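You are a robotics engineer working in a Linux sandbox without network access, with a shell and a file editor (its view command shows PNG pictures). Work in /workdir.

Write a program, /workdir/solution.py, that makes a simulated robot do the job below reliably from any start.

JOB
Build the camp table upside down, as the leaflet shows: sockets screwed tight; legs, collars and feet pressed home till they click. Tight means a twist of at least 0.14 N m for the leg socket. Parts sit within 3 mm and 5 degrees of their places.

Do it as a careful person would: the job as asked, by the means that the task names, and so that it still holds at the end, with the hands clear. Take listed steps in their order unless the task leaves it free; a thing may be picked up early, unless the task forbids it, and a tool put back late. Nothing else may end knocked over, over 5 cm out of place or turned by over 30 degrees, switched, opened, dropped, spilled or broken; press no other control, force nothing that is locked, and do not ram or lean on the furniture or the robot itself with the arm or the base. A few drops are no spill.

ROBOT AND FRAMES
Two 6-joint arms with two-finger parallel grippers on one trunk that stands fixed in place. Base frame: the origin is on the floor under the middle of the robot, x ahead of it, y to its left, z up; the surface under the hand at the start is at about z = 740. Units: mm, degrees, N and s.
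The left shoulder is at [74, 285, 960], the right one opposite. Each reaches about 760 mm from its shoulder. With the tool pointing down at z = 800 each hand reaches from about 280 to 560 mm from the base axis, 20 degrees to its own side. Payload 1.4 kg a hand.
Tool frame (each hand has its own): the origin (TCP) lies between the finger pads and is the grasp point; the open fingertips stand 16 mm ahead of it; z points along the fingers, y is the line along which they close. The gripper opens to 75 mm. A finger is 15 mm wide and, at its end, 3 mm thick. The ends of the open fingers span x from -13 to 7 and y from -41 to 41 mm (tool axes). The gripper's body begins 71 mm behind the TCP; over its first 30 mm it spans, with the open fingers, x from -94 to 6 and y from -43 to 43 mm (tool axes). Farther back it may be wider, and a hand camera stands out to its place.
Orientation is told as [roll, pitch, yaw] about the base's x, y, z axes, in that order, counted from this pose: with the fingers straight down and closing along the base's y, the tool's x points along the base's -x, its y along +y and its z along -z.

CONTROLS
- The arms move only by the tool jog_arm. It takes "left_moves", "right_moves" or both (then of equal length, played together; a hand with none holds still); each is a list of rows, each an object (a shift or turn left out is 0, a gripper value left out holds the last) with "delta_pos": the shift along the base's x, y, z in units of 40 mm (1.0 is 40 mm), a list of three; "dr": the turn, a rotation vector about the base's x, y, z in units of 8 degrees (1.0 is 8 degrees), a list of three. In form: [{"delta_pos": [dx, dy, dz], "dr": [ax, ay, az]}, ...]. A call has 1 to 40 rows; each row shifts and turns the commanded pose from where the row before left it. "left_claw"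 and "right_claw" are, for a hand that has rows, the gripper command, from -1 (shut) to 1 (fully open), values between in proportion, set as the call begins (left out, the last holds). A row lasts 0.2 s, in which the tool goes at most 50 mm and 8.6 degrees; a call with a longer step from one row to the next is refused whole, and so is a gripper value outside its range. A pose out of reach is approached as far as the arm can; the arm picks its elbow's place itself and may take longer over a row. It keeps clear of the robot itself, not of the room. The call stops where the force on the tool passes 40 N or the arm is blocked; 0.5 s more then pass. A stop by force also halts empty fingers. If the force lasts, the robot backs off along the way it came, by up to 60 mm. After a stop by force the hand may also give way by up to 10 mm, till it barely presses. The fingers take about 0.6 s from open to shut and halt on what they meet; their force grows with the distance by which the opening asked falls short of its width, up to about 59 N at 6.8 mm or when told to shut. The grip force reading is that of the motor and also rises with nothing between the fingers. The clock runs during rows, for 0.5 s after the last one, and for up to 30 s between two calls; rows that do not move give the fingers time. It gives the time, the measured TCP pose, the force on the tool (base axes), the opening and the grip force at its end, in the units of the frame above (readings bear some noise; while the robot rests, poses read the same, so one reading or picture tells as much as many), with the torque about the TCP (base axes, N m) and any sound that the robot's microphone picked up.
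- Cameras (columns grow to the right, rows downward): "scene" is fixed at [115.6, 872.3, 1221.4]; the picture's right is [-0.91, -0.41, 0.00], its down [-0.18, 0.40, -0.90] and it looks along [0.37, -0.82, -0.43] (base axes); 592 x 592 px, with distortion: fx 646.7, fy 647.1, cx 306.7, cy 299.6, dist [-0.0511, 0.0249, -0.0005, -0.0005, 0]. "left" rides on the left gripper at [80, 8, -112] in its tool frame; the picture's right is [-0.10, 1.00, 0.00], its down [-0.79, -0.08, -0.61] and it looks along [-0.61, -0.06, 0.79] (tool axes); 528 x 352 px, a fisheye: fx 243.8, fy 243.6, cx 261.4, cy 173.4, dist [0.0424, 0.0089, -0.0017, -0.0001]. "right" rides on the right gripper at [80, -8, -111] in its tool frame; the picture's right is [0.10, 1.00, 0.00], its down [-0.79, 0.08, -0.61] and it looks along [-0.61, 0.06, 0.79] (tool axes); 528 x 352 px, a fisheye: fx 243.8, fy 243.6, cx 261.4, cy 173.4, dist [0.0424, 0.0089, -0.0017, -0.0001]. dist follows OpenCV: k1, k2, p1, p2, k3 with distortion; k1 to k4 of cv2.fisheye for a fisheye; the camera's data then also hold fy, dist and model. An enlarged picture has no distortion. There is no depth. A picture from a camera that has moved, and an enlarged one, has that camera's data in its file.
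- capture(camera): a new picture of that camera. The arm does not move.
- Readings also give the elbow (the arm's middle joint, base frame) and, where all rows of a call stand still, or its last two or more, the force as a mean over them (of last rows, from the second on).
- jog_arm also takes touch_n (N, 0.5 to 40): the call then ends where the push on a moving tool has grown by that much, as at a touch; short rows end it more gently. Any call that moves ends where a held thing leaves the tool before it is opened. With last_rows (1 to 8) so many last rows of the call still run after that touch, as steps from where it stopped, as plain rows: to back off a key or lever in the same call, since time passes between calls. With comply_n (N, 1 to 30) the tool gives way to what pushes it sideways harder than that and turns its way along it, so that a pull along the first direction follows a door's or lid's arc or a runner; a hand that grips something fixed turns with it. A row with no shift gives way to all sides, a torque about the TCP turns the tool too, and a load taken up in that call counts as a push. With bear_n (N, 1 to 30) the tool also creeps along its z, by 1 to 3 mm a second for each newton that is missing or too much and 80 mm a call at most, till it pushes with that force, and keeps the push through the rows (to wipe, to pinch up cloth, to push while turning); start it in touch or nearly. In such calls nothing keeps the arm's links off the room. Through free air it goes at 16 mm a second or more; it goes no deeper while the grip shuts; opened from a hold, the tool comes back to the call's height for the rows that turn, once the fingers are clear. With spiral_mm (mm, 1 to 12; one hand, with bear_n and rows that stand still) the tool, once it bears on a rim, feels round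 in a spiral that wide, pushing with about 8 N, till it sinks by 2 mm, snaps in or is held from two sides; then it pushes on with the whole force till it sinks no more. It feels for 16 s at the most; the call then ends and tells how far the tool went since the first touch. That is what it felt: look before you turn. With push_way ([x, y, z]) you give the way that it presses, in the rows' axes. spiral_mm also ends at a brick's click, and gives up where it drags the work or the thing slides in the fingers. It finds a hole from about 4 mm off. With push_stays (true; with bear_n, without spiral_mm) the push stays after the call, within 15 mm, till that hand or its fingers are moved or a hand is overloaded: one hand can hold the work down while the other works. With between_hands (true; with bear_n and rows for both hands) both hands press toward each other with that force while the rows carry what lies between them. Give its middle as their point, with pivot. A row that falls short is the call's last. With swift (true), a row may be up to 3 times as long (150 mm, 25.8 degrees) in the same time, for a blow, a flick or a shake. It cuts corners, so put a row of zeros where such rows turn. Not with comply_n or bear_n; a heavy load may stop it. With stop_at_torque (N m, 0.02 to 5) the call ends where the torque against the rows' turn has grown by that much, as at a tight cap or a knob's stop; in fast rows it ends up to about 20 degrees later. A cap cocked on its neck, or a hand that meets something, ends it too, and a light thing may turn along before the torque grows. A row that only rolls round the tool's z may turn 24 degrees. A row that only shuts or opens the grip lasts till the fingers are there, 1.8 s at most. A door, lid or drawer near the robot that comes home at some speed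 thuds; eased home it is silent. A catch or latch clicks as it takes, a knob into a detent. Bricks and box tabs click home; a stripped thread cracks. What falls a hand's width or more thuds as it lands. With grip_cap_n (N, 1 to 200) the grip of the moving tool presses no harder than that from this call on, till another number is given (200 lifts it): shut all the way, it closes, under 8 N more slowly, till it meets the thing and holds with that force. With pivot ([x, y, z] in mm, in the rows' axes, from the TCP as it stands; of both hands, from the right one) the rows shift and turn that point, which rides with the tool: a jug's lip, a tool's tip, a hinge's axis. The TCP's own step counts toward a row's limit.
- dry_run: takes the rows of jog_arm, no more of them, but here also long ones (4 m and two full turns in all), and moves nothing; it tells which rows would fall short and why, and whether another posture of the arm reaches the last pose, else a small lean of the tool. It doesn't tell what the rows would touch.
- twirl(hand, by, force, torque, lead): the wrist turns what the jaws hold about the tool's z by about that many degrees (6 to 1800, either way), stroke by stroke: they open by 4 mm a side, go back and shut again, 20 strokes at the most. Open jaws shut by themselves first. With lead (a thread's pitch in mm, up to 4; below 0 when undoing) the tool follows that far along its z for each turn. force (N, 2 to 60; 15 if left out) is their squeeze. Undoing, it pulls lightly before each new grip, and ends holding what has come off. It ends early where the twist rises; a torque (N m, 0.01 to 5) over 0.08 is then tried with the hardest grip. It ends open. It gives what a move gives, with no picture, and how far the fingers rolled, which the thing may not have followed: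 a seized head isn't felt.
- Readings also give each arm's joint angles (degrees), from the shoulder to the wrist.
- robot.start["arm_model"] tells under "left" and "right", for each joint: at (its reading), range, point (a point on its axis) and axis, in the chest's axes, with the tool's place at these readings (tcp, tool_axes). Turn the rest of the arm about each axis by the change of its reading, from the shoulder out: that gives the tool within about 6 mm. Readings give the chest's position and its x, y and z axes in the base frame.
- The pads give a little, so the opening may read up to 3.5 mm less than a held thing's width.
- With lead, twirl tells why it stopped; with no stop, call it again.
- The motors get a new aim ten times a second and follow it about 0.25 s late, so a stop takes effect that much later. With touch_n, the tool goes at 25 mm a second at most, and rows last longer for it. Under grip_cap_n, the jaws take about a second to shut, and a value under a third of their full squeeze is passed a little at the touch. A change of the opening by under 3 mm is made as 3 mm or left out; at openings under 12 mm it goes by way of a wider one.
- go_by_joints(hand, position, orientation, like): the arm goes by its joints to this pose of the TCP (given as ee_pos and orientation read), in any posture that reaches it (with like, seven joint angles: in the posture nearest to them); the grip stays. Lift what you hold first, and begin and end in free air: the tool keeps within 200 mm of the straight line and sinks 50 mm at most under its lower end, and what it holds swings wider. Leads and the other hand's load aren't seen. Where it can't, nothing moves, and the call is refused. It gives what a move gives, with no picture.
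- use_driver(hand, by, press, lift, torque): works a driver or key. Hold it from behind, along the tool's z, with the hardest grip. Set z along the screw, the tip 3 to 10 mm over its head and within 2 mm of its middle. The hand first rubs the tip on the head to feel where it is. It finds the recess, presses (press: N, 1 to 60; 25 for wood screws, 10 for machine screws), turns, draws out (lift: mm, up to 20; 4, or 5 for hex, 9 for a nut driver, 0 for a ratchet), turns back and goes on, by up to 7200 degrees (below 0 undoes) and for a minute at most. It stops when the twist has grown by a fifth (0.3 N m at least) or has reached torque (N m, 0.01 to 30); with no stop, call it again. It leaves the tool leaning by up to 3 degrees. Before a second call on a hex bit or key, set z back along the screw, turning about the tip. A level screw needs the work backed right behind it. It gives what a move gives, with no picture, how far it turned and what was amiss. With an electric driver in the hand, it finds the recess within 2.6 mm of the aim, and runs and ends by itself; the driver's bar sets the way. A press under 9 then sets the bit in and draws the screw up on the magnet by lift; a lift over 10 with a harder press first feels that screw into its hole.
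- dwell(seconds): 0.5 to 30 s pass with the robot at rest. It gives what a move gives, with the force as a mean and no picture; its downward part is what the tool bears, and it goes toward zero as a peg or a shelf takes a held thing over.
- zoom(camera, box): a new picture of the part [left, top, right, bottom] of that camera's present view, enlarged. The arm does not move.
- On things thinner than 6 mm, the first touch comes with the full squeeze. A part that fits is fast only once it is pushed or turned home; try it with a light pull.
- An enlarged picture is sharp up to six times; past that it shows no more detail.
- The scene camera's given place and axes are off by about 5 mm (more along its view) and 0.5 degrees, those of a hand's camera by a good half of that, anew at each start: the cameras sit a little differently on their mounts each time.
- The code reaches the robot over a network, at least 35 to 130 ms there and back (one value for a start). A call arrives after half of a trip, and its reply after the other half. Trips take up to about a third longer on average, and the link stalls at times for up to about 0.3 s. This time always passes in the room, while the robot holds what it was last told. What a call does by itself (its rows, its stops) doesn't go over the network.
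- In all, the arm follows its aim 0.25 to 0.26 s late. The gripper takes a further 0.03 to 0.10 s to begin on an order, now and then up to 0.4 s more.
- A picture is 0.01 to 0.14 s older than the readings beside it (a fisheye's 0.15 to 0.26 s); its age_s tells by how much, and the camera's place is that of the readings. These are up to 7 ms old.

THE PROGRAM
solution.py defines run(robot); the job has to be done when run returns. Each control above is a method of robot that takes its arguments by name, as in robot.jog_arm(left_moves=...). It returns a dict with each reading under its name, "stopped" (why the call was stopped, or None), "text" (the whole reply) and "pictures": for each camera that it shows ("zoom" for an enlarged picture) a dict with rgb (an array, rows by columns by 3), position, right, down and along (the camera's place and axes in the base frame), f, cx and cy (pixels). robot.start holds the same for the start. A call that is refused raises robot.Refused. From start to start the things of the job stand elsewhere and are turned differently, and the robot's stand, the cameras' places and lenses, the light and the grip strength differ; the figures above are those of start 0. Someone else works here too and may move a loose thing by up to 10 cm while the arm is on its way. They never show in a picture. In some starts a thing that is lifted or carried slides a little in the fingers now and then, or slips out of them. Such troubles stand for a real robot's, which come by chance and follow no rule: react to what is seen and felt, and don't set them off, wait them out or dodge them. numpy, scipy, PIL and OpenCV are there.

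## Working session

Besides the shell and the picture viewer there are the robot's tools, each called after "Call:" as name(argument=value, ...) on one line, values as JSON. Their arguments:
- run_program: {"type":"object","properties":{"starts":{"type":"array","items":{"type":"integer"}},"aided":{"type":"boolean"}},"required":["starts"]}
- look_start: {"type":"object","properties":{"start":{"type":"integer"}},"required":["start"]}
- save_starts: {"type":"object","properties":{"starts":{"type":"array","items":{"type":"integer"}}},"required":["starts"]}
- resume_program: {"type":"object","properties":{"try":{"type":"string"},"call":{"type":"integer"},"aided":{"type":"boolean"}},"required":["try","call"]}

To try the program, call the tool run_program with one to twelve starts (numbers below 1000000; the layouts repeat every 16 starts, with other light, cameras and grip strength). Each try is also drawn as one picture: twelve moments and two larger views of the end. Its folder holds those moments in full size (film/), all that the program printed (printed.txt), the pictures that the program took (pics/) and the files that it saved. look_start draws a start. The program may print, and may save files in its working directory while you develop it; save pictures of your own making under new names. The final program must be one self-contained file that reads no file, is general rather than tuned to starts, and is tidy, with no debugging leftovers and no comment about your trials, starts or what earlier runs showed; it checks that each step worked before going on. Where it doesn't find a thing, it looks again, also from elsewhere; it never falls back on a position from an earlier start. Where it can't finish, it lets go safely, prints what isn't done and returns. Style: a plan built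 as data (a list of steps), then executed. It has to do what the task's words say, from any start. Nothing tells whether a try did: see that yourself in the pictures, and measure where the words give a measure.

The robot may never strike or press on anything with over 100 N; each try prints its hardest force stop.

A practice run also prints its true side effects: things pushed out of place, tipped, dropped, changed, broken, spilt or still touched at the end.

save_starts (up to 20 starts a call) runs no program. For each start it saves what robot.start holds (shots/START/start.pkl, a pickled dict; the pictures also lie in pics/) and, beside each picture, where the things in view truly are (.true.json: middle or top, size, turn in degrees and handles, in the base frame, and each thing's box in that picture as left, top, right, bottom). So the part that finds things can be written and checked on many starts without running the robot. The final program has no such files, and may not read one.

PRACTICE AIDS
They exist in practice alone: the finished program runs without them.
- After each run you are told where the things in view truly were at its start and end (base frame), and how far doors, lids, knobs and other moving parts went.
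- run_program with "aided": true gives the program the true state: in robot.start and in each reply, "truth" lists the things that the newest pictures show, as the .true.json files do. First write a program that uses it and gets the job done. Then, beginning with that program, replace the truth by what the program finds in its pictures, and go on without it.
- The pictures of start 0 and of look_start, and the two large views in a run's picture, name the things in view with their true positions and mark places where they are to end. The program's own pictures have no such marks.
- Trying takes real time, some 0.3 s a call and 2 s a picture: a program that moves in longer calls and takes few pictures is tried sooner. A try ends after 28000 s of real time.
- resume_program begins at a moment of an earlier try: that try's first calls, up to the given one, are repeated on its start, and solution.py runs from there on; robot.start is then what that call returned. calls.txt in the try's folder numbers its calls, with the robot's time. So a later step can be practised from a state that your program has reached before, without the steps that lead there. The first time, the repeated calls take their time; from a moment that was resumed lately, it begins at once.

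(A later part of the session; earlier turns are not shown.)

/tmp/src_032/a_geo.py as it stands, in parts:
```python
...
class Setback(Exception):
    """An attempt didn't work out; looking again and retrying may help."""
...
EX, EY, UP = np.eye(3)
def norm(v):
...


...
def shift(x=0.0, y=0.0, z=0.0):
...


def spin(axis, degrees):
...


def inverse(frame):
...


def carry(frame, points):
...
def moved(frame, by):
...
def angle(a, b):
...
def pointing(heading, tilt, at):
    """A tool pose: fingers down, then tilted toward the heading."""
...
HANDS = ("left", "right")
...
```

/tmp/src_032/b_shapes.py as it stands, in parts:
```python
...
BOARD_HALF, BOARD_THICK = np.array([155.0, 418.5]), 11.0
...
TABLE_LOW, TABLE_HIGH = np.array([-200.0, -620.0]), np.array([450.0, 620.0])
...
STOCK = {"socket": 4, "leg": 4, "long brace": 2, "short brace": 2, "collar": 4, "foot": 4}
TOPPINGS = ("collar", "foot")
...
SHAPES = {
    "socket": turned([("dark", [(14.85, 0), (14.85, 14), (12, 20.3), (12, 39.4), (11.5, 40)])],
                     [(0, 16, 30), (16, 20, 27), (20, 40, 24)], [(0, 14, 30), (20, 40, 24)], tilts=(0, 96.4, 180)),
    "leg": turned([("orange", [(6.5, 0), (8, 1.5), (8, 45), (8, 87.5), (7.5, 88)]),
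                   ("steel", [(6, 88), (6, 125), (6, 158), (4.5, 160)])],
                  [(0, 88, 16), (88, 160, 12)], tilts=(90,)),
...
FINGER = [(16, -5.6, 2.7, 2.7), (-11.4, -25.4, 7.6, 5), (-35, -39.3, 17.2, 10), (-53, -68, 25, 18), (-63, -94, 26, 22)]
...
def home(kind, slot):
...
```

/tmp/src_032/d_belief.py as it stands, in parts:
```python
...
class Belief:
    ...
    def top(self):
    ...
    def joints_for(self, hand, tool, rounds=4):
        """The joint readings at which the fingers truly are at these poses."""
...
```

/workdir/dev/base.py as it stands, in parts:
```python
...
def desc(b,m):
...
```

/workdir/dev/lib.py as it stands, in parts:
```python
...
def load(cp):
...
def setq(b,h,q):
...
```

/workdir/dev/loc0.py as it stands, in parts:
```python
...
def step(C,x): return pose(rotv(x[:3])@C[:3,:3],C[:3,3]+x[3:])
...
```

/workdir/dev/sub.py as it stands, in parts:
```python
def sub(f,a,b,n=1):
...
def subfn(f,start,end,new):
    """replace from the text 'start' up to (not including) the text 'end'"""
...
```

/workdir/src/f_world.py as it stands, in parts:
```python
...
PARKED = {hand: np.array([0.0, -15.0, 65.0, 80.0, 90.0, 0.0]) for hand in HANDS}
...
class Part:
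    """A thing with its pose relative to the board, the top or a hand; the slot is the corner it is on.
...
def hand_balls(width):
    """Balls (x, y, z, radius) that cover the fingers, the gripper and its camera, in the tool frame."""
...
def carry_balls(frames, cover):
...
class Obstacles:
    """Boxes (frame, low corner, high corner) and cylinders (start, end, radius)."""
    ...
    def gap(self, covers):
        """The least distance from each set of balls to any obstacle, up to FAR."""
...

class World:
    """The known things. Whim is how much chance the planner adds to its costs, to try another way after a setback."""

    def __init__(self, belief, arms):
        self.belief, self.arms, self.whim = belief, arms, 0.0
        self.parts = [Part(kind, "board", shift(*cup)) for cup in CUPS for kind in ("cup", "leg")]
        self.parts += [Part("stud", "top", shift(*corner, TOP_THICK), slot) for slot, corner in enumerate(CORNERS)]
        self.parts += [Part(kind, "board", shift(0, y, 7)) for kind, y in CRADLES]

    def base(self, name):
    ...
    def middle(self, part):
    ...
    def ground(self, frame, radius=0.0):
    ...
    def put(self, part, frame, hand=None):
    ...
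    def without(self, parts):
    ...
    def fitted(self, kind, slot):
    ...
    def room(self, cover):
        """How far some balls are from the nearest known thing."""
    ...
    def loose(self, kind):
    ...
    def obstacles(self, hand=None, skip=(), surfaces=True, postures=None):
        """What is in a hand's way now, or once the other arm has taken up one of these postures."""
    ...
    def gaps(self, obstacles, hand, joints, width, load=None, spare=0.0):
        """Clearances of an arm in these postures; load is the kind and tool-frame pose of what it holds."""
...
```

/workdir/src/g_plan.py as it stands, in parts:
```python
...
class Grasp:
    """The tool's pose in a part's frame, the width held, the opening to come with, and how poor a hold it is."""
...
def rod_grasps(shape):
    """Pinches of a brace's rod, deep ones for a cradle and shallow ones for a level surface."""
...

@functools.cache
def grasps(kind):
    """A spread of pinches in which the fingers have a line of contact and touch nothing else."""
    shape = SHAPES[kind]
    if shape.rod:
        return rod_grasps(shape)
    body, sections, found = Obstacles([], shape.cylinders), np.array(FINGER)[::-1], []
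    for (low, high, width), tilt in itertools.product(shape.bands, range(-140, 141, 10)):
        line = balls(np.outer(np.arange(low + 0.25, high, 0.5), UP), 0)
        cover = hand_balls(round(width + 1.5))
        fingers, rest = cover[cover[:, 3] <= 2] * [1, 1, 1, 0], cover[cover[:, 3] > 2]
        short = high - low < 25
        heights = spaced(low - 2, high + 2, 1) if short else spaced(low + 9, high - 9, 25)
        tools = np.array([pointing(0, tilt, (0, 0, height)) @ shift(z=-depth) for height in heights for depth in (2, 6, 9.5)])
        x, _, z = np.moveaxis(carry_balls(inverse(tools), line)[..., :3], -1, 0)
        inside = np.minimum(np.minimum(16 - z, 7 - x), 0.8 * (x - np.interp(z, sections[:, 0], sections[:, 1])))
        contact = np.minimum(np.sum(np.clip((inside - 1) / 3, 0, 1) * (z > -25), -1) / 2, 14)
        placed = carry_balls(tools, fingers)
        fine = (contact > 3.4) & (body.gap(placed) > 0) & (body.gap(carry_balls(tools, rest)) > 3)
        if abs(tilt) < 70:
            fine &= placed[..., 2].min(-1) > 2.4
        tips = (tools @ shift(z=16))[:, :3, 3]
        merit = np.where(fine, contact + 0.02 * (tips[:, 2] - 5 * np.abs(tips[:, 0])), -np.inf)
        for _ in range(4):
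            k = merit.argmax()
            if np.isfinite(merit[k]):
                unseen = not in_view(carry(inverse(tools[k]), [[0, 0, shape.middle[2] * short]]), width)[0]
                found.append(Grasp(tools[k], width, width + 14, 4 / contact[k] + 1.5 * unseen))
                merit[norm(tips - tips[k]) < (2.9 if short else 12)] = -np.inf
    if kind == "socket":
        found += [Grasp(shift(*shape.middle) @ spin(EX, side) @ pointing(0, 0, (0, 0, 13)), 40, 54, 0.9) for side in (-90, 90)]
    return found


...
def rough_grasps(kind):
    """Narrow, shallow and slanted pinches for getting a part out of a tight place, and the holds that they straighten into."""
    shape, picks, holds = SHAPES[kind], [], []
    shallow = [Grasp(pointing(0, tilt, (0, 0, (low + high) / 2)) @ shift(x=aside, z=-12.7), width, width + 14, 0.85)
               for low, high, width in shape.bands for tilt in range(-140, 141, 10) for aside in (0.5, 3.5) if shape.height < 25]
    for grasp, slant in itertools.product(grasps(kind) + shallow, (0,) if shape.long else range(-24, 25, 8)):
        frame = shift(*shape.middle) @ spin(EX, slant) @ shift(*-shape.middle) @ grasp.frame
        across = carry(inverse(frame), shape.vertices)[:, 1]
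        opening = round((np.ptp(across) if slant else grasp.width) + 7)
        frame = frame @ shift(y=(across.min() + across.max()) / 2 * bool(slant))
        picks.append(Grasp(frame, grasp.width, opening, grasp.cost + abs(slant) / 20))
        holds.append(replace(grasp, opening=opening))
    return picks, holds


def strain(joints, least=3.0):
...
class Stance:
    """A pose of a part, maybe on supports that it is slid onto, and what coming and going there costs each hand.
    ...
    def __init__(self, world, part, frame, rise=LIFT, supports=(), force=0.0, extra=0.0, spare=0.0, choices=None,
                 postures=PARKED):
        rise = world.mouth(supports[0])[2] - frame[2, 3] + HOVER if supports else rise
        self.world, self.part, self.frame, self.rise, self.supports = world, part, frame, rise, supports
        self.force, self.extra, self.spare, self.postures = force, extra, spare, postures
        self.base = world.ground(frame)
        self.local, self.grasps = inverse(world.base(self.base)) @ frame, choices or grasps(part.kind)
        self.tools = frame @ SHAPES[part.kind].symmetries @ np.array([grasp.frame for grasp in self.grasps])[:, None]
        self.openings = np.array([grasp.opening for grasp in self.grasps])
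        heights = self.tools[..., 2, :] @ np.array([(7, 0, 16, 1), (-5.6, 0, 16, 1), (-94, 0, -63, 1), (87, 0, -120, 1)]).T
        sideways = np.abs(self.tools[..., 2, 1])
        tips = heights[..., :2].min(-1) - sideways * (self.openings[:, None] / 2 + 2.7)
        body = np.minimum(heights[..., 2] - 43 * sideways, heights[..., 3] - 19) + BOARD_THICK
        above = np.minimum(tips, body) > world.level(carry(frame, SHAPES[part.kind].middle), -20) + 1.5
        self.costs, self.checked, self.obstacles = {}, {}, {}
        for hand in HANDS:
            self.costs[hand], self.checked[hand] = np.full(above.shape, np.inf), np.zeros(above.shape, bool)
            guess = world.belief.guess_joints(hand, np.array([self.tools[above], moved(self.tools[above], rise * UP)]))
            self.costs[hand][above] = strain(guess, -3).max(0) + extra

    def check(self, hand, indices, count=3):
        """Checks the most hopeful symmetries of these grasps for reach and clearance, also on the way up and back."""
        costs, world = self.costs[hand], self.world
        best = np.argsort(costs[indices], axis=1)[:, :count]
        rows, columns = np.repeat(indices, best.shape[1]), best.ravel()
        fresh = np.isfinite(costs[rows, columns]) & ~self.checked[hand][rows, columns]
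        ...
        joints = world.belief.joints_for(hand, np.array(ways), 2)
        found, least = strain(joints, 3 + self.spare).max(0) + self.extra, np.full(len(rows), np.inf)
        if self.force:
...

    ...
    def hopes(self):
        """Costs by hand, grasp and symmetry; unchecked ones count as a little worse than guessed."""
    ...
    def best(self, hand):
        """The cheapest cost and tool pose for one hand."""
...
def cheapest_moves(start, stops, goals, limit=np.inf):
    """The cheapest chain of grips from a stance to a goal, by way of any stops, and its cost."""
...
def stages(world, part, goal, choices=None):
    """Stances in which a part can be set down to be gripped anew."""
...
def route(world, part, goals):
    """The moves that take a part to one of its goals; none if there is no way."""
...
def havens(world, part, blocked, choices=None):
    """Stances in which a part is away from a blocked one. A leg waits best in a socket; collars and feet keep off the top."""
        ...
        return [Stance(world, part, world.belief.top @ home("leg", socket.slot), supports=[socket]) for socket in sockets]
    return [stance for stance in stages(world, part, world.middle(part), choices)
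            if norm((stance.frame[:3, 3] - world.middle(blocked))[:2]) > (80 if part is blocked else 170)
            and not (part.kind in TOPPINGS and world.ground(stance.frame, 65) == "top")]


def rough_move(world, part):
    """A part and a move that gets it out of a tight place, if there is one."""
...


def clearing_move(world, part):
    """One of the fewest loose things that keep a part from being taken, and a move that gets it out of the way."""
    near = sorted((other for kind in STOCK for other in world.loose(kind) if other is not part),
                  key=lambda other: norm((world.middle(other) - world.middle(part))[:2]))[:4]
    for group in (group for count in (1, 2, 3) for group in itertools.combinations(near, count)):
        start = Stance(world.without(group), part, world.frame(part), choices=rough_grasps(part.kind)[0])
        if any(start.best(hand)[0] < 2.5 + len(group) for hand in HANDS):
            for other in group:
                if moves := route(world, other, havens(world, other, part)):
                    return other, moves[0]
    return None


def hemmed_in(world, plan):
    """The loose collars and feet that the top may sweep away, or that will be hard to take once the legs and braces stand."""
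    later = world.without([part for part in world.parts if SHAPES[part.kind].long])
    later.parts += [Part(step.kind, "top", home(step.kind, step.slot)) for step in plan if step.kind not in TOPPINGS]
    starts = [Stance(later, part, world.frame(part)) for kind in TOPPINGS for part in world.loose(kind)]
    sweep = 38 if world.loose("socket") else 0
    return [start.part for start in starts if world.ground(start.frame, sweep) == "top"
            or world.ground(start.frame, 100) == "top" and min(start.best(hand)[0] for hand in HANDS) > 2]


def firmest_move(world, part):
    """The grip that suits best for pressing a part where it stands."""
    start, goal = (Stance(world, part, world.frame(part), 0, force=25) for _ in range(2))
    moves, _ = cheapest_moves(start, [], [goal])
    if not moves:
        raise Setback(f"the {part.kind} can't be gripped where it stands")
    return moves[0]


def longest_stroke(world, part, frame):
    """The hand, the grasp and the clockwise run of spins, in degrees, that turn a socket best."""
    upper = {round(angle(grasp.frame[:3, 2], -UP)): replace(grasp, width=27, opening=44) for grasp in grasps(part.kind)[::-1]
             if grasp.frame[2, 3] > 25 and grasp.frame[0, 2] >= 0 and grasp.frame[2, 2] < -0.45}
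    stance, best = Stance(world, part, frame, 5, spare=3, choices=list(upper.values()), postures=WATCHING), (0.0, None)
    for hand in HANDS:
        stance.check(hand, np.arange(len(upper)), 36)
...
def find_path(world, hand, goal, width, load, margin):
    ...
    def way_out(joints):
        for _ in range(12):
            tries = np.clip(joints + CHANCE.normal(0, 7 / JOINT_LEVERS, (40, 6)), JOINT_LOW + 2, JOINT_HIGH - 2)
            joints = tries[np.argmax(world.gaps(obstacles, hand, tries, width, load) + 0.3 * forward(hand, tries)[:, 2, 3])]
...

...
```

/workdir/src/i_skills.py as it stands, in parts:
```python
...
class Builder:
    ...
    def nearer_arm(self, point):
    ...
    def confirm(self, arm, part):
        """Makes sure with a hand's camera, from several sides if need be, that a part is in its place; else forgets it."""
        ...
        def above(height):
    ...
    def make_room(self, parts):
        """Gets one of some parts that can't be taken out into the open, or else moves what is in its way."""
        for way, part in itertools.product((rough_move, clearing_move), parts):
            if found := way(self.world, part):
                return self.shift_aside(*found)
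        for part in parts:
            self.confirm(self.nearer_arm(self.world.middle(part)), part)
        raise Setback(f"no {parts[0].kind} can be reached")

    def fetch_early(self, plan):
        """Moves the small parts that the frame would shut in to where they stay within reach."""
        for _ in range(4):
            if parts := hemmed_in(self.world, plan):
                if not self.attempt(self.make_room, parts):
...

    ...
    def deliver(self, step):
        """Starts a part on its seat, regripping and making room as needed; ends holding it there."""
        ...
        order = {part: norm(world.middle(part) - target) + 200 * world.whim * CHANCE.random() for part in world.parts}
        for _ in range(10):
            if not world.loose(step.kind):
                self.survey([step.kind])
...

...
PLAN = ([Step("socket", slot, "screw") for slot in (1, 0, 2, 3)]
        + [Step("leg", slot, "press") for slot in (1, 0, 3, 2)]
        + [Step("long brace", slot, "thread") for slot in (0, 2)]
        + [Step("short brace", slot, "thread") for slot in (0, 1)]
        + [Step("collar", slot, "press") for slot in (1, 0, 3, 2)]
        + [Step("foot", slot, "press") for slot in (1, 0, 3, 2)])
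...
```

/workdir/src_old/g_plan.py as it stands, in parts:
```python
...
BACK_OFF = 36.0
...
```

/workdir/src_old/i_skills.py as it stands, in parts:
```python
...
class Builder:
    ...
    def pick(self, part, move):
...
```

```bash
cd /workdir; grep -n "\.tools" src/*.py dev/base.py; cat > /tmp/e1.py <<'E'
exec(open('/workdir/dev/sub.py').read())
sub('g_plan.py','''@functools.cache
def grasps(kind):
    """A spread of pinches in which the fingers have a line of contact and touch nothing else."""
    shape = SHAPES[kind]
    if shape.rod:
        return rod_grasps(shape)
    body, sections, found = Obstacles([], shape.cylinders), np.array(FINGER)[::-1], []
''','''def clean_pinches(shape, tools, width):
    """Whether a hand in these poses touches a part only where it has this width, and keeps off what it stands on."""
    body, cover = Obstacles([], shape.cylinders), hand_balls(round(width + 1.5))
    fingers, rest = carry_balls(tools, cover[cover[:, 3] <= 2] * [1, 1, 1, 0]), carry_balls(tools, cover[cover[:, 3] > 2])
    return (body.gap(fingers) > 0) & (body.gap(rest) > 3), fingers[..., 2].min(-1) > 2.4


def end_pinches(shape, asides=(0,)):
    """Pinches of a socket by its two end faces."""
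    return [Grasp(shift(*shape.middle) @ spin(EX, side) @ pointing(0, 0, (aside, 0, 13)), shape.height, shape.height + 14, 0.9)
            for side in (-90, 90) for aside in asides if shape is SHAPES["socket"]]


@functools.cache
def grasps(kind):
    """A spread of pinches in which the fingers have a line of contact and touch nothing else."""
    shape = SHAPES[kind]
    if shape.rod:
        return rod_grasps(shape)
    sections, found = np.array(FINGER)[::-1], []
''')
sub('g_plan.py','''        cover = hand_balls(round(width + 1.5))
        fingers, rest = cover[cover[:, 3] <= 2] * [1, 1, 1, 0], cover[cover[:, 3] > 2]
        short''','''        short''')
sub('g_plan.py','''        placed = carry_balls(tools, fingers)
        fine = (contact > 3.4) & (body.gap(placed) > 0) & (body.gap(carry_balls(tools, rest)) > 3)
        if abs(tilt) < 70:
            fine &= placed[..., 2].min(-1) > 2.4
''','''        clean, raised = clean_pinches(shape, tools, width)
        fine = (contact > 3.4) & clean & (raised | (abs(tilt) >= 70))
''')
sub('g_plan.py','''    """Whether a hand in these poses touches a part only where it has this width, and keeps off what it stands on."""''','''    """Whether a hand in these poses touches a part only where it has this width, and whether it keeps above its foot."""''')
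sub('g_plan.py','''    if kind == "socket":
        found += [Grasp(shift(*shape.middle) @ spin(EX, side) @ pointing(0, 0, (0, 0, 13)), 40, 54, 0.9) for side in (-90, 90)]
    return found
''','''    return found + end_pinches(shape)
''')
subfn('g_plan.py','''    shape, picks, holds = SHAPES[kind], [], []''','''        across = carry(inverse(frame)''','''    shape, picks, holds = SHAPES[kind], [], []
    shallow = end_pinches(shape, (1.5, 3, 4.5))
    for low, high, width in () if shape.long else shape.bands:
        tools = np.array([pointing(0, tilt, (0, 0, (low + high) / 2)) @ shift(x=aside, z=-12.7)
                          for tilt in range(-155, 156, 5) for aside in ((-2.5, 0.5, 3.5) if abs(tilt) > 115 else (0.5, 3.5))
                          if abs(tilt) > 115 or tilt % 10 == 0])
        shallow += [Grasp(tool, width, width + 14, 0.85) for tool in tools[clean_pinches(shape, tools, width)[0]]]
    for grasp, slant in itertools.product(grasps(kind) + shallow, (0,) if shape.long else range(-24, 25, 8)):
        phase = spin(UP, 0 if shape.rod else 3.82 * len(picks) % 10)
        frame = phase @ shift(*shape.middle) @ spin(EX, slant) @ shift(*-shape.middle) @ grasp.frame
''')
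E
python /tmp/e1.py; cat > /tmp/c6.py <<'E'
exec(open('/workdir/dev/base.py').read())
print({k:(len(grasps(k)),len(rough_grasps(k)[0])) for k in('socket','collar','foot')})
for cp in ('032_start68/cp03.pkl','032_start76/cp04.pkl'):
    b=load(cp);W=b.world
    p=max(W.loose('socket'),key=lambda p:W.middle(p)[0]);F=W.frame(p)
    print(cp,W.middle(p),'axis',F[:3,2])
    W2=W.without([q for q in W.parts if q.kind in STOCK and q is not p])
    for d in (0,4,8,12):
        t=time.time();ch=rough_grasps('socket')[0];s=Stance(W2,p,moved(F,d*EX),choices=ch)
        for _ in range(8): s.check('right',np.flatnonzero(np.isfinite(s.costs['right']).any(1)),36)
        c=s.costs['right']+np.array([g.cost for g in ch])[:,None];print('  ',d,len(ch),np.isfinite(c).sum(),f'{time.time()-t:.1f}s')
        for i in np.argsort(c.ravel())[:4]:
            g,k=np.unravel_index(i,c.shape);T=s.tools[g,k];q=W.belief.joints_for('right',T)
            if np.isfinite(c[g,k]): print('       ',round(c[g,k],2),'w',ch[g].width,ch[g].opening,'own',ch[g].cost,'tilt',angle(T[:3,2],-UP).round(),q.round(),W2.gaps(s.obstacles['right'],'right',q[None],ch[g].opening),'axis pt',carry(inverse(T),W.middle(p)+d*EX))
E
OMP_NUM_THREADS=1 python /tmp/c6.py
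```

```text
src/g_plan.py:118:        self.tools = frame @ SHAPES[part.kind].symmetries @ np.array([grasp.frame for grasp in self.grasps])[:, None]
src/g_plan.py:120:        heights = self.tools[..., 2, :] @ np.array([(7, 0, 16, 1), (-5.6, 0, 16, 1), (-94, 0, -63, 1), (87, 0, -120, 1)]).T
src/g_plan.py:121:        sideways = np.abs(self.tools[..., 2, 1])
src/g_plan.py:128:            guess = world.belief.guess_joints(hand, np.array([self.tools[above], moved(self.tools[above], rise * UP)]))
src/g_plan.py:142:        tools = self.tools[rows, columns]
src/g_plan.py:173:                return hopes[g, k], self.tools[g, k]
src/g_plan.py:210:                moves.append(Move(hand, nodes[j].grasps[g], inverse(nodes[i].frame) @ nodes[i].tools[g, picks[i]], nodes[j]))
{'socket': (184, 2289), 'collar': (75, 1183), 'foot': (167, 2142)}
032_start68/cp03.pkl [ 751.43 -267.43  753.18] axis [ 0.98  0.17 -0.11]
   0 2289 59 0.5s
        1.49 w 30 37 own 0.85 tilt 49.0 [ 4. 77. 42. 13. 87. -8.] [5.97] axis pt [-4.96  0.   23.35]
        1.58 w 30 37 own 0.85 tilt 49.0 [ 2. 77. 41. 14. 82. -4.] [4.55] axis pt [-7.96  0.   23.35]
        1.66 w 30 37 own 0.85 tilt 50.0 [  6.  76.  46.   9.  94. -15.] [3.63] axis pt [-4.96  0.   23.35]
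        1.76 w 30 37 own 0.85 tilt 49.0 [ 1. 79. 38. 16. 79. -2.] [5.98] axis pt [-4.96  0.   23.35]
   4 2289 42 0.4s
        1.71 w 30 37 own 0.85 tilt 50.0 [  6.  77.  42.  11.  94. -15.] [3.63] axis pt [-4.96  0.   23.35]
        1.72 w 30 37 own 0.85 tilt 49.0 [ 4. 79. 38. 15. 87. -8.] [5.97] axis pt [-4.96  0.   23.35]
        1.87 w 30 37 own 0.85 tilt 49.0 [ 2. 79. 37. 16. 82. -4.] [4.55] axis pt [-7.96  0.   23.35]
        1.91 w 30 37 own 0.85 tilt 49.0 [  5.  77.  41.  13.  89. -11.] [2.95] axis pt [-7.96  0.   23.35]
   8 2289 27 0.2s
        1.9 w 30 37 own 0.85 tilt 50.0 [  6.  79.  38.  13.  94. -15.] [3.63] axis pt [-4.96  0.   23.35]
        2.07 w 30 37 own 0.85 tilt 49.0 [ 4. 81. 33. 17. 87. -8.] [5.97] axis pt [-4.96  0.   23.35]
        2.17 w 30 37 own 0.85 tilt 49.0 [  5.  79.  37.  15.  89. -11.] [2.95] axis pt [-7.96  0.   23.35]
        2.24 w 30 37 own 0.85 tilt 49.0 [ 2. 82. 32. 19. 82. -4.] [4.55] axis pt [-7.96  0.   23.35]
   12 2289 20 0.2s
        2.24 w 30 37 own 0.85 tilt 50.0 [  6.  81.  34.  15.  94. -15.] [3.63] axis pt [-4.96  0.   23.35]
        2.52 w 30 37 own 0.85 tilt 49.0 [  5.  82.  33.  17.  89. -11.] [2.95] axis pt [-7.96  0.   23.35]
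        2.55 w 30 37 own 0.85 tilt 49.0 [ 4. 84. 27. 21. 87. -8.] [5.97] axis pt [-4.96  0.   23.35]
        2.66 w 30 37 own 0.85 tilt 53.0 [  8.  80.  38.  10. 101. -22.] [1.6] axis pt [-4.96  0.   23.35]
032_start76/cp04.pkl [ 724.56 -334.33  755.96] axis [-0.32  0.94 -0.11]
   0 2289 8 0.1s
        1.55 w 40 47 own 0.9 tilt 49.0 [ -6.  73.  50.  11.  76. -24.] [4.59] axis pt [ 1.5 -0.  13. ]
        1.7 w 40 47 own 0.9 tilt 46.0 [ -5.  75.  43.  18.  77. -24.] [4.13] axis pt [ 0.  0. 13.]
        1.73 w 40 47 own 0.9 tilt 45.0 [ -5.  77.  40.  21.  77. -24.] [7.3] axis pt [ 4.5  0.  13. ]
        2.08 w 40 50 own 1.3 tilt 47.0 [ -3.  72.  51.  10.  86. -22.] [3.53] axis pt [ 3.    0.23 13.  ]
   4 2289 8 0.1s
        1.6 w 40 47 own 0.9 tilt 49.0 [ -6.  74.  47.  12.  76. -24.] [4.59] axis pt [ 1.5 -0.  13. ]
        1.85 w 40 47 own 0.9 tilt 46.0 [ -5.  77.  40.  20.  77. -24.] [4.13] axis pt [ 0.  0. 13.]
        2.06 w 40 47 own 0.9 tilt 45.0 [ -5.  79.  35.  23.  78. -24.] [7.3] axis pt [ 4.5  0.  13. ]
        2.13 w 40 50 own 1.3 tilt 47.0 [ -3.  74.  48.  12.  86. -22.] [3.53] axis pt [ 3.    0.23 13.  ]
   8 2289 7 0.1s
        1.66 w 40 47 own 0.9 tilt 49.0 [ -6.  76.  44.  14.  76. -24.] [4.59] axis pt [ 1.5 -0.  13. ]
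        2.17 w 40 47 own 0.9 tilt 46.0 [ -5.  79.  36.  22.  77. -24.] [4.13] axis pt [ 0. -0. 13.]
        2.18 w 40 50 own 1.3 tilt 47.0 [ -3.  75.  45.  13.  86. -22.] [3.53] axis pt [ 3.    0.23 13.  ]
        2.49 w 40 47 own 0.9 tilt 45.0 [ -5.  81.  30.  25.  78. -24.] [7.3] axis pt [ 4.5  0.  13. ]
   12 2289 6 0.1s
        1.72 w 40 47 own 0.9 tilt 49.0 [ -6.  77.  41.  15.  76. -24.] [4.59] axis pt [ 1.5 -0.  13. ]
        2.24 w 40 50 own 1.3 tilt 47.0 [ -3.  77.  41.  15.  86. -22.] [3.53] axis pt [ 3.    0.23 13.  ]
        2.57 w 40 50 own 1.3 tilt 50.0 [ -3.  74.  49.   7.  85. -22.] [1.99] axis pt [ 4.5   0.23 13.  ]
        2.58 w 40 47 own 0.9 tilt 46.0 [ -5.  82.  31.  24.  77. -24.] [4.13] axis pt [ 0.  0. 13.]
```

```bash
cd /workdir; cat > /tmp/e2.py <<'E'
exec(open('/workdir/dev/sub.py').read())
subfn('g_plan.py','def clearing_move(world, part):','def firmest_move','''def clearing_move(world, part):
    """One of the fewest loose things that keep a part from being taken, and a move that gets it out of the way."""
    def best_without(group):
        start = Stance(world.without(group), part, world.frame(part), choices=rough_grasps(part.kind)[0])
        return min((start.best(hand) for hand in HANDS), key=lambda found: found[0])

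    others = sorted((other for kind in STOCK for other in world.loose(kind) if other is not part),
                    key=lambda other: norm((world.middle(other) - world.middle(part))[:2]))
    groups = [group for count in (1, 2, 3) for group in itertools.combinations(others[:4], count)] + [others]
    for group in groups if np.isfinite(best_without(others)[0]) else ():
        cost, tool = best_without(group)
        if cost < 2.5 + len(group):
            cover = np.vstack(carry_balls(np.array([tool, tool @ shift(z=-BACK_OFF)]), hand_balls(44)))
            gaps = {other: world.room(cover, among=[other]) for other in group}
            for other in sorted(group, key=gaps.get):
                if gaps[other] < 15 and (moves := route(world, other, havens(world, other, part))):
                    return other, moves[0]
    return None


def teetering(world, part):
    """Whether a part rests so near the table's or the board's front edge that a jolt may send it to the floor."""
    x, _, z = carry(inverse(world.belief.board), world.middle(part))
    rolls = angle(world.frame(part)[:3, 2] * (1, 1, 0), world.frame(part)[:3, 2]) < 30
    return x < TABLE_LOW[0] + 7 or rolls and x < 5 - BOARD_HALF[0] and z > 10


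def at_risk(world, plan):
    """The loose parts that may fall or be swept away by the top, or will be hard to take once the legs and braces stand."""
    later = world.without([part for part in world.parts if SHAPES[part.kind].long])
    later.parts += [Part(step.kind, "top", home(step.kind, step.slot)) for step in plan if step.kind not in TOPPINGS]
    starts = [Stance(later, part, world.frame(part)) for kind in TOPPINGS for part in world.loose(kind)]
    sweep = 38 if world.loose("socket") else 0
    return [start.part for start in starts if world.ground(start.frame, sweep) == "top"
            or world.ground(start.frame, 100) == "top" and min(start.best(hand)[0] for hand in HANDS) > 2]


''')
E
sed -n '/def room/,/def loose/p' src/f_world.py; grep -n "\.room(" src/*.py
```

```text
    def room(self, cover):
        """How far some balls are from the nearest known thing."""
        return self.obstacles(surfaces=False).gap(cover[None])[0]

    def loose(self, kind):
src/i_skills.py:123:            if not self.missing(kinds) or world.room(balls(point, 0)) < 5:
src/i_skills.py:128:            overlaps = world.room(np.vstack([carry_balls(fit.frame, part_balls(kind)), balls(seen.middle, 3)])) < -3
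src/i_skills.py:157:                          if self.world.room(balls(one.middle, 0)) > 5 and self.missing(LOOKALIKES[one.kind])
```

```bash
cd /workdir; cat > /tmp/e2.py <<'E'
exec(open('/workdir/dev/sub.py').read())
subfn('g_plan.py','def rough_move(world, part):','def firmest_move','''def freeing_move(world, part):
    """A part and a move that gets it out into the open, by a rough pinch if no plain one comes easily."""
    for picks, holds, limit in ((None, None, 3.5), (*rough_grasps(part.kind), np.inf)):
        start = Stance(world, part, world.frame(part), choices=picks)
        if start.hopes().min() < limit and (moves := cheapest_moves(start, [], havens(world, part, part, holds), limit)[0]):
            return part, moves[0]
    return None


def clearing_move(world, part):
    """One of the fewest loose things that keep a part from being taken, and a move that gets it out of the way."""
    def best_without(group):
        start = Stance(world.without(group), part, world.frame(part), choices=rough_grasps(part.kind)[0])
        return min((start.best(hand) for hand in HANDS), key=lambda found: found[0])

    others = sorted((other for kind in STOCK for other in world.loose(kind) if other is not part),
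                    key=lambda other: norm((world.middle(other) - world.middle(part))[:2]))
    groups = [group for count in (1, 2, 3) for group in itertools.combinations(others[:4], count)] + [others]
    for group in groups if np.isfinite(best_without(others)[0]) else ():
        cost, tool = best_without(group)
        if cost < 2.5 + len(group):
            cover = np.vstack(carry_balls(np.array([tool, tool @ shift(z=-BACK_OFF)]), hand_balls(44)))
            gaps = {other: body_of(other.kind).gap(carry_balls(inverse(world.frame(other))[None], cover))[0] for other in group}
            for other in sorted(group, key=gaps.get):
                if (group is not others or gaps[other] < 12) and (moves := route(world, other, havens(world, other, part))):
                    return other, moves[0]
    return None


def at_risk(world, plan):
    """The loose parts that shouldn't wait where they are.

    A jolt may roll a socket off the board's front edge. The top may sweep collars and feet away,
    and they may be hard to take once the legs and braces stand.
    """
    board = inverse(world.belief.board)
    teetering = [part for part in world.loose("socket") if angle(world.frame(part)[:3, 2], UP) > 45
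                 and norm(carry(board, world.middle(part))[::2] - (-BOARD_HALF[0], 14)) < 7]
    later = world.without([part for part in world.parts if SHAPES[part.kind].long])
    later.parts += [Part(step.kind, "top", home(step.kind, step.slot)) for step in plan if step.kind not in TOPPINGS]
    starts = [Stance(later, part, world.frame(part)) for kind in TOPPINGS for part in world.loose(kind)]
    sweep = 38 if world.loose("socket") else 0
    return teetering + [start.part for start in starts if world.ground(start.frame, sweep) == "top"
                        or world.ground(start.frame, 100) == "top" and min(start.best(hand)[0] for hand in HANDS) > 2]


''')
sub('g_plan.py','''    body, cover = Obstacles([], shape.cylinders), hand_balls(round(width + 1.5))''','''    body, cover = body_of(kind), hand_balls(round(width + 1.5))''')
sub('g_plan.py','''def clean_pinches(shape, tools, width):''','''def clean_pinches(kind, tools, width):''')
sub('g_plan.py','''clean_pinches(shape, tools, width)''','''clean_pinches(kind, tools, width)''',0)
sub('g_plan.py','''(80 if part is blocked else 170)''','''(80 if part is blocked else 200)''')
sub('f_world.py','''class World:''','''@functools.cache
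def body_of(kind):
    return Obstacles([], SHAPES[kind].cylinders)


class World:''')
sub('i_skills.py','(rough_move, clearing_move)','(freeing_move, clearing_move)')
sub('i_skills.py','hemmed_in(self.world, plan)','at_risk(self.world, plan)')
sub('i_skills.py','''"""Moves the small parts that the frame would shut in to where they stay within reach."""''','''"""Moves the small parts that are at risk to where they are safe and stay within reach."""''')
sub('i_skills.py','''        for _ in range(10):
            if not world.loose(step.kind):''','''        for _ in range(12):
            if not world.loose(step.kind):''')
E
python /tmp/e2.py; cat > dev/w3.py <<'E'
exec(open('/workdir/dev/base.py').read())
for cp in sys.argv[1:]:
    b=load(cp);W=b.world;print('==',cp,{k:sum(p.kind==k for p in W.parts) for k in STOCK},flush=True)
    for h in HANDS: setq(b,h,PARKED[h])
    def shift_aside(part,m):
        T=W.frame(part)@m.pick;q=W.belief.joints_for(m.hand,T)
        print('    aside',part.kind,W.middle(part).round(),desc(b,m),'open',m.grasp.opening,'q',q.round(),'gap',W.gaps(W.obstacles(m.hand,[part],postures=PARKED),m.hand,q[None],m.grasp.opening),f'{time.time()-t:.0f}s',flush=True);W.put(part,m.target.frame);part.slot=m.target.supports[0].slot if m.target.supports else None
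    def carry_out(part,m):
        print('    final',part.kind,W.middle(part).round(),desc(b,m),flush=True);return None,None
    b.shift_aside=shift_aside;b.carry_out=carry_out;b.survey=lambda k:None;b.confirm=lambda *a:None;b.recover=lambda:None
    last=None
    for step in PLAN[:int(os.environ.get('N',99))]:
        t=time.time();p=W.fitted(step.kind,step.slot);H=W.belief.top@home(step.kind,step.slot)
        if p and p.done: continue
        if step.kind!=last and step.kind not in TOPPINGS: b.fetch_early(PLAN)
        last=step.kind
        try: p=p or b.deliver(step)[0]
        except Setback as e:
            print('  FAIL',step.kind,step.slot,e);p=(W.loose(step.kind) or [None])[0]
            if p is None: p=Part(step.kind);W.parts.append(p)
        W.put(p,H);p.slot=step.slot;p.done=True
        if time.time()-t>15: print('  slow',round(time.time()-t))
E
export OMP_NUM_THREADS=1; (N=8 timeout 500 python dev/w3.py 032_start68/cp03.pkl 032_start69/cp00.pkl > /tmp/o68.txt 2>&1 &); N=8 timeout 500 python dev/w3.py 032_start76/cp04.pkl  032_start76/cp00.pkl; sleep 20; cat /tmp/o68.txt
```

```text
== 032_start76/cp04.pkl {'socket': 4, 'leg': 4, 'long brace': 2, 'short brace': 2, 'collar': 4, 'foot': 4}
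    aside leg [ 654. -314.  833.] r pt50 ga50 w16 > [423, -135, 777] t0; open 30 q [-2. 46. 86. -1. 88. -4.] gap [17.12] 31s
    aside leg [ 654. -371.  833.] r pt50 ga50 w16 > [493, 116, 777] t0; open 30 q [-7. 47. 84. -1. 92. -0.] gap [20.31] 44s
    aside foot [ 570. -373.  764.] r pt50 ga50 w23 > [468, -1, 769] t85; open 37 q [ -8.  41. 114. -25.  91.  -2.] gap [9.78] 59s
    aside socket [ 725. -334.  756.] r pt90 ga90 w40 > [435, 97, 769] t96; open 47 q [ -5.  77.  40.  21.  77. -24.] gap [7.3] 72s
    aside socket [421. 111. 767.] l pt40 ga40 w24 > [421, 111, 753] t0; open 38 q [ 20.  32. 147. -53.  68. -13.] gap [3.17] 73s
    final socket [421. 111. 773.] l pt50 ga50 w24 > [657, 70, 759] t0;
  slow 74
    aside foot [460.   7. 770.] r pt90 ga90 w23 > [427, -235, 763] t85; open 30 q [ 41.  54.  72.  47.  84. -96.] gap [5.17] 6s
    final leg [ 654. -257.  833.] r pt60 ga60 w16 > [657, 70, 777] t0 Fmax 8;
    final leg [ 654. -428.  833.] r pt40 ga40 w16 > [587, -180, 777] t0 Fmax 14;
== 032_start76/cp00.pkl {'socket': 4, 'leg': 4, 'long brace': 2, 'short brace': 2, 'collar': 4, 'foot': 4}
    aside socket [ 516. -322.  766.] r pt50 ga50 w24 > [434, -396, 752] t0; open 38 q [-10.  35. 123. -20.  67. -26.] gap [3.6] 13s
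    final socket [ 434. -396.  772.] r pt50 ga50 w24 > [624, 82, 758] t0;
    aside socket [ 589. -492.  755.] r pt50 ga50 w24 > [421, -396, 752] t0; open 38 q [-27.  54.  87.   1.  62. -33.] gap [3.59] 1s
    final socket [ 421. -396.  772.] r pt40 ga40 w24 > [623, -178, 758] t0;
    aside socket [ 508. -510.  755.] r pt90 ga90 w30 > [434, -324, 768] t96; open 44 q [-31.  63.  60.  58.  83.  87.] gap [8.59] 2s
    final socket [ 434. -344.  766.] r pt60 ga60 w24 > [453, -177, 758] t0;
    aside leg [ 653. -315.  832.] r pt50 ga50 w16 > [623, -178, 776] t0; open 30 q [-2. 46. 86. -1. 88. -4.] gap [17.12] 12s
    aside leg [ 653. -372.  832.] r pt70 ga70 w16 > [624, 82, 776] t0; open 30 q [ -3.  47. 103. -39. 106.   3.] gap [18.64] 20s
    aside foot [ 569. -374.  763.] r pt20 ga20 w23 > [434, -331, 752] t0; open 37 q [-9. 54. 72. 34. 90. -1.] gap [9.8] 31s
    aside socket [ 724. -336.  755.] r pt90 ga90 w40 > [538, -325, 768] t96; open 47 q [ -5.  77.  39.  21.  77. -24.] gap [7.3] 35s
    aside socket [ 538. -306.  766.] r pt80 ga80 w30 > [558, -306, 768] t96; open 44 q [ -1.  57.  67.  57. 106.  86.] gap [7.17] 36s
    final socket [ 538. -306.  766.] r pt50 ga50 w24 > [454, 83, 758] t0;
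  slow 36
    final leg [ 653. -258.  832.] r pt40 ga40 w16 > [454, 83, 776] t0 Fmax 14;
    final leg [ 653. -429.  832.] r pt50 ga50 w16 > [453, -177, 776] t0 Fmax 23;
== 032_start68/cp03.pkl {'socket': 4, 'leg': 4, 'long brace': 2, 'short brace': 2, 'collar': 4, 'foot': 4}
    aside leg [ 654. -298.  830.] r pt50 ga50 w16 > [441, -46, 774] t0; open 30 q [ 2. 46. 86. -1. 91.  2.] gap [17.12] 24s
    aside socket [ 751. -267.  753.] r pt142 ga150 w30 > [432, -182, 766] t96; open 48 q [ -1.  84.  27.  23.  63. -27.] gap [8.55] 37s
    aside socket [ 452. -182.  764.] r pt90 ga90 w40 > [441, -156, 766] t96; open 54 q [ 12.  46.  89.  52.  88. 100.] gap [7.8] 40s
    final socket [ 427. -142.  764.] r pt60 ga60 w24 > [459, 213, 756] t0;
  slow 40
    final leg [ 660. -127.  830.] l pt70 ga70 w16 > [628, 201, 774] t0 Fmax 13;
    final leg [ 658. -184.  830.] r pt50 ga50 w16 > [610, -58, 774] t0 Fmax 12;
    final leg [ 656. -241.  830.] r pt50 ga50 w16 > [459, 213, 774] t0 Fmax 10;
== 032_start69/cp00.pkl {'socket': 4, 'leg': 4, 'long brace': 2, 'short brace': 2, 'collar': 4, 'foot': 4}
    aside socket [282. 221. 764.] r pt120 ga120 w30 > [423, -68, 766] t96; open 44 q [ 69.  53.  78.  19.  91. -37.] gap [10.02] 2s
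    aside socket [437. -54. 764.] r pt110 ga110 w30 > [437, -74, 766] t96; open 44 q [32. 44. 91. 32. 86. -9.] gap [7.63] 12s
    final socket [437. -54. 764.] l pt50 ga50 w24 > [518, 335, 756] t0;
    aside socket [ 420. -251.  753.] r pt100 ga100 w30 > [437, -74, 766] t96; open 44 q [  8.  38. 105.  34.  89. -17.] gap [8.85] 3s
    final socket [437. -54. 764.] l pt50 ga50 w24 > [520, 75, 756] t0;
    aside socket [ 479. -271.  753.] r pt100 ga100 w30 > [437, -74, 766] t96; open 44 q [ 2. 48. 87. 42. 92. 30.] gap [8.7] 2s
    final socket [437. -54. 764.] l pt50 ga50 w24 > [350, 74, 756] t0;
    aside socket [ 634. -111.  753.] r pt60 ga60 w24 > [359, -68, 750] t0; open 31 q [ 4. 83. 33. 48. 55. 96.] gap [3.09] 12s
    final socket [359. -68. 770.] l pt20 ga20 w24 > [348, 334, 756] t0;
    final leg [551.  -5. 830.] l pt40 ga40 w12 > [518, 335, 774] t0 Fmax 17;
    final leg [552. -62. 830.] l pt40 ga40 w16 > [520, 75, 774] t0 Fmax 15;
    final leg [ 552. -119.  830.] l pt50 ga50 w16 > [348, 334, 774] t0 Fmax 37;
    final leg [ 553. -176.  830.] r pt20 ga20 w12 > [350, 74, 774] t0 Fmax 24;
```

```bash
cd /workdir; cat > /tmp/e3.py <<'E'
exec(open('/workdir/dev/sub.py').read())
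subfn('g_plan.py','def freeing_move(world, part):','def at_risk','''def freeing_move(world, part):
    """A move that gets a part out into the open, by a rough pinch if no plain one comes easily."""
    for picks, holds, limit in ((None, None, 3.5), (*rough_grasps(part.kind), np.inf)):
        start = Stance(world, part, world.frame(part), choices=picks)
        if start.hopes().min() < limit and (moves := cheapest_moves(start, [], havens(world, part, part, holds), limit)[0]):
            return moves[0]
    return None


def blockers(world, part):
    """The fewest loose things that keep a part from being taken about as well as it could be, the worst first."""
    def best_without(group):
        picks = rough_grasps(part.kind)[0]
        start = Stance(world.without(group), part, world.frame(part), extra=[pick.cost for pick in picks], choices=picks)
        return min((start.best(hand) for hand in HANDS), key=lambda found: found[0])

    others = sorted((other for kind in STOCK for other in world.loose(kind) if other is not part),
                    key=lambda other: norm((world.middle(other) - world.middle(part))[:2]))
    groups = [group for count in range(4) for group in itertools.combinations(others[:4], count)] + [others]
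    enough = best_without(others)[0] + 1.0
    for group in groups if np.isfinite(enough) else ():
        cost, tool = best_without(group)
        if cost < enough:
            cover = np.vstack(carry_balls(np.array([tool, tool @ shift(z=-BACK_OFF)]), hand_balls(44)))
            gaps = {other: body_of(other.kind).gap(carry_balls(inverse(world.frame(other))[None], cover))[0] for other in group}
            return sorted((other for other in group if group is not others or gaps[other] < 12), key=gaps.get)
    return []


''')
sub('g_plan.py','''        self.force, self.extra, self.spare, self.postures = force, extra, spare, postures
''','''        self.force, self.spare, self.postures = force, spare, postures
''')
sub('g_plan.py','''        self.costs, self.checked, self.obstacles = {}, {}, {}
''','''        self.costs, self.checked, self.obstacles = {}, {}, {}
        self.extra = np.broadcast_to(np.reshape(extra, (-1, 1)), above.shape)
''')
sub('g_plan.py','strain(guess, -3).max(0) + extra','strain(guess, -3).max(0) + self.extra[above]')
sub('g_plan.py','.max(0) + self.extra, np.full','.max(0) + self.extra[rows, columns], np.full')
sub('g_plan.py','stages(world, part, world.middle(part), choices)\n            if norm','stages(world, part, carry(world.belief.board, (-50, -320, 0)), choices)\n            if norm')
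subfn('i_skills.py','''        """Gets one of some parts that can't be taken out''','''        for part in parts:
            self.confirm(self.nearer_arm(self.world.middle(part)), part)
        raise Setback(f"no {parts''','''        """Moves what is in the way of one of some parts that are hard to take, or else gets that part out into the open."""
        for part in parts:
            for other in blockers(self.world, part):
                if moves := route(self.world, other, havens(self.world, other, part)):
                    return self.shift_aside(other, moves[0])
            if move := freeing_move(self.world, part):
                return self.shift_aside(part, move)
''')
E
python /tmp/e3.py; export OMP_NUM_THREADS=1; (N=8 timeout 560 python dev/w3.py 032_start68/cp03.pkl 032_start68/cp00.pkl  032_start69/cp00.pkl > /tmp/o68.txt 2>&1 &); N=8 timeout 500 python dev/w3.py 032_start76/cp04.pkl  032_start76/cp00.pkl; sleep 30; cat /tmp/o68.txt
```

```text
== 032_start76/cp04.pkl {'socket': 4, 'leg': 4, 'long brace': 2, 'short brace': 2, 'collar': 4, 'foot': 4}
    aside leg [ 654. -314.  833.] r pt50 ga50 w16 > [423, -135, 777] t0; open 30 q [-2. 46. 86. -1. 88. -4.] gap [17.12] 12s
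    aside leg [ 654. -371.  833.] r pt50 ga50 w16 > [493, 116, 777] t0; open 30 q [-7. 47. 84. -1. 92. -0.] gap [20.31] 14s
    aside foot [ 570. -373.  764.] r pt20 ga20 w23 > [435, -409, 753] t0; open 37 q [-8. 54. 72. 34. 90. -1.] gap [9.8] 16s
    aside socket [ 725. -334.  756.] r pt90 ga90 w40 > [435, 97, 769] t96; open 47 q [ -5.  77.  40.  21.  77. -24.] gap [7.3] 23s
    aside socket [421. 111. 767.] l pt40 ga40 w24 > [421, 111, 753] t0; open 38 q [ 20.  32. 147. -53.  68. -13.] gap [3.17] 23s
    final socket [421. 111. 773.] l pt50 ga50 w24 > [657, 70, 759] t0;
  slow 24
    final leg [ 654. -257.  833.] r pt60 ga60 w16 > [657, 70, 777] t0 Fmax 8;
    final leg [ 654. -428.  833.] r pt40 ga40 w16 > [587, -180, 777] t0 Fmax 14;
== 032_start76/cp00.pkl {'socket': 4, 'leg': 4, 'long brace': 2, 'short brace': 2, 'collar': 4, 'foot': 4}
    aside socket [ 516. -322.  766.] r pt50 ga50 w24 > [434, -396, 752] t0; open 38 q [-10.  35. 123. -20.  67. -26.] gap [3.6] 12s
    final socket [ 434. -396.  772.] r pt50 ga50 w24 > [624, 82, 758] t0;
    aside socket [ 589. -492.  755.] r pt50 ga50 w24 > [421, -396, 752] t0; open 38 q [-27.  54.  87.   1.  62. -33.] gap [3.59] 1s
    final socket [ 421. -396.  772.] r pt40 ga40 w24 > [623, -178, 758] t0;
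    aside socket [ 508. -510.  755.] r pt90 ga90 w30 > [434, -324, 768] t96; open 44 q [-31.  63.  60.  58.  83.  87.] gap [8.59] 2s
    final socket [ 434. -344.  766.] r pt60 ga60 w24 > [453, -177, 758] t0;
    aside leg [ 653. -315.  832.] r pt50 ga50 w16 > [623, -178, 776] t0; open 30 q [-2. 46. 86. -1. 88. -4.] gap [17.12] 3s
    aside leg [ 653. -372.  832.] r pt70 ga70 w16 > [624, 82, 776] t0; open 30 q [ -3.  47. 103. -39. 106.   3.] gap [18.64] 5s
    aside foot [ 569. -374.  763.] r pt20 ga20 w23 > [434, -409, 752] t0; open 37 q [-9. 54. 72. 34. 90. -1.] gap [9.8] 8s
    aside socket [ 724. -336.  755.] r pt90 ga90 w40 > [421, -364, 768] t96; open 47 q [ -5.  77.  39.  21.  77. -24.] gap [7.3] 13s
    aside socket [ 421. -344.  766.] r pt100 ga100 w30 > [435, -330, 768] t96; open 44 q [-17.  38. 104.  40.  86.  70.] gap [8.43] 15s
    final socket [ 421. -344.  766.] r pt60 ga60 w24 > [454, 83, 758] t0;
    final leg [ 653. -258.  832.] r pt40 ga40 w16 > [454, 83, 776] t0 Fmax 14;
    final leg [ 653. -429.  832.] r pt50 ga50 w16 > [453, -177, 776] t0 Fmax 23;
== 032_start68/cp03.pkl {'socket': 4, 'leg': 4, 'long brace': 2, 'short brace': 2, 'collar': 4, 'foot': 4}
    aside leg [ 654. -298.  830.] r pt50 ga50 w16 > [441, -46, 774] t0; open 30 q [ 2. 46. 86. -1. 91.  2.] gap [17.12] 10s
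    aside leg [ 656. -241.  830.] r pt50 ga50 w16 > [610, -58, 774] t0; open 30 q [ 6. 47. 84. -1. 87. -1.] gap [20.31] 13s
    aside foot [ 572. -239.  762.] r pt20 ga20 w23 > [485, -365, 739] t0; open 37 q [ 8. 55. 72. 34. 88. -3.] gap [9.76] 15s
    aside socket [ 751. -267.  753.] r pt142 ga145 w30 > [432, -182, 766] t96; open 44 q [ 5. 77. 41. 15. 94. 10.] gap [4.09] 22s
    aside socket [ 452. -182.  764.] r pt90 ga90 w40 > [441, -156, 766] t96; open 54 q [ 12.  46.  89.  52.  88. 100.] gap [7.8] 25s
    final socket [ 427. -142.  764.] r pt60 ga60 w24 > [459, 213, 756] t0;
  slow 25
    final leg [ 660. -127.  830.] l pt80 ga80 w12 > [628, 201, 774] t0 Fmax 12;
    final leg [ 658. -184.  830.] r pt50 ga50 w16 > [459, 213, 774] t0 Fmax 10;
== 032_start68/cp00.pkl {'socket': 4, 'leg': 4, 'long brace': 2, 'short brace': 2, 'collar': 4, 'foot': 4}
    aside socket [ 363. -149.  754.] r pt90 ga90 w30 > [443, -130, 767] t96; open 44 q [ 26.  42. 101.  44.  88.  17.] gap [8.6] 3s
    final socket [ 429. -115.  765.] l pt40 ga40 w24 > [641, 215, 757] t0;
    aside socket [ 495. -366.  754.] r pt100 ga100 w30 > [443, -130, 767] t96; open 44 q [-15.  55.  76.  52.  86.  71.] gap [8.41] 2s
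    final socket [ 429. -115.  765.] r pt60 ga60 w24 > [633, -45, 757] t0;
    aside socket [ 702. -392.  754.] r pt90 ga90 w40 > [443, -101, 767] t96; open 54 q [-7. 74. 44. 22. 92. 13.] gap [4.2] 2s
    final socket [ 429. -115.  765.] r pt50 ga50 w24 > [463, -39, 757] t0;
    aside leg [ 656. -297.  831.] r pt50 ga50 w16 > [633, -45, 775] t0; open 30 q [ 2. 46. 86. -2. 91.  2.] gap [17.12] 7s
    aside leg [ 657. -240.  831.] r pt50 ga50 w16 > [463, -39, 775] t0; open 30 q [ 7. 47. 84. -1. 87. -1.] gap [20.31] 10s
    aside foot [ 573. -238.  763.] r pt20 ga20 w23 > [487, -364, 740] t0; open 37 q [ 8. 55. 71. 34. 89. -3.] gap [9.76] 12s
    aside socket [ 753. -266.  754.] r pt142 ga145 w30 > [407, -180, 767] t96; open 44 q [ 5. 78. 40. 16. 94. 10.] gap [4.09] 19s
    aside socket [ 427. -180.  765.] r pt90 ga90 w30 > [441, -195, 767] t96; open 44 q [17. 49. 84. 54. 88. 16.] gap [8.61] 22s
    final socket [ 427. -180.  765.] r pt60 ga60 w24 > [471, 220, 757] t0;
  slow 22
    final leg [ 661. -127.  831.] l pt70 ga70 w12 > [641, 215, 775] t0 Fmax 12;
    final leg [ 659. -183.  831.] r pt50 ga50 w16 > [471, 220, 775] t0 Fmax 9;
== 032_start69/cp00.pkl {'socket': 4, 'leg': 4, 'long brace': 2, 'short brace': 2, 'collar': 4, 'foot': 4}
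    aside socket [282. 221. 764.] r pt120 ga120 w30 > [423, -68, 766] t96; open 44 q [ 69.  53.  78.  19.  91. -37.] gap [10.02] 3s
    aside socket [437. -54. 764.] r pt110 ga110 w30 > [437, -74, 766] t96; open 44 q [32. 44. 91. 32. 86. -9.] gap [7.63] 10s
    final socket [437. -54. 764.] l pt50 ga50 w24 > [518, 335, 756] t0;
    aside socket [ 420. -251.  753.] r pt100 ga100 w30 > [437, -74, 766] t96; open 44 q [  8.  38. 105.  34.  89. -17.] gap [8.85] 4s
    final socket [437. -54. 764.] l pt50 ga50 w24 > [520, 75, 756] t0;
    aside socket [ 479. -271.  753.] r pt100 ga100 w30 > [437, -74, 766] t96; open 44 q [ 2. 48. 87. 42. 92. 30.] gap [8.7] 2s
    final socket [437. -54. 764.] l pt50 ga50 w24 > [350, 74, 756] t0;
    aside leg [ 552. -119.  830.] r pt60 ga60 w16 > [520, 75, 774] t0; open 30 q [ 23.  33. 119. -32. 101.  10.] gap [17.65] 6s
    aside leg [552. -62. 830.] l pt40 ga40 w12 > [350, 74, 774] t0; open 26 q [37. 54. 56. 29. 93.  8.] gap [8.51] 8s
    aside socket [ 634. -111.  753.] r pt98 ga90 w40 > [452, -229, 755] t96; open 50 q [ 22.  59.  78.  -1. 108.  21.] gap [5.78] 15s
    aside socket [ 452. -249.  753.] r pt80 ga80 w30 > [457, -54, 766] t96; open 44 q [  7.  41. 100.  38.  74. -79.] gap [7.17] 18s
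    final socket [437. -54. 764.] l pt50 ga50 w24 > [348, 334, 756] t0;
```

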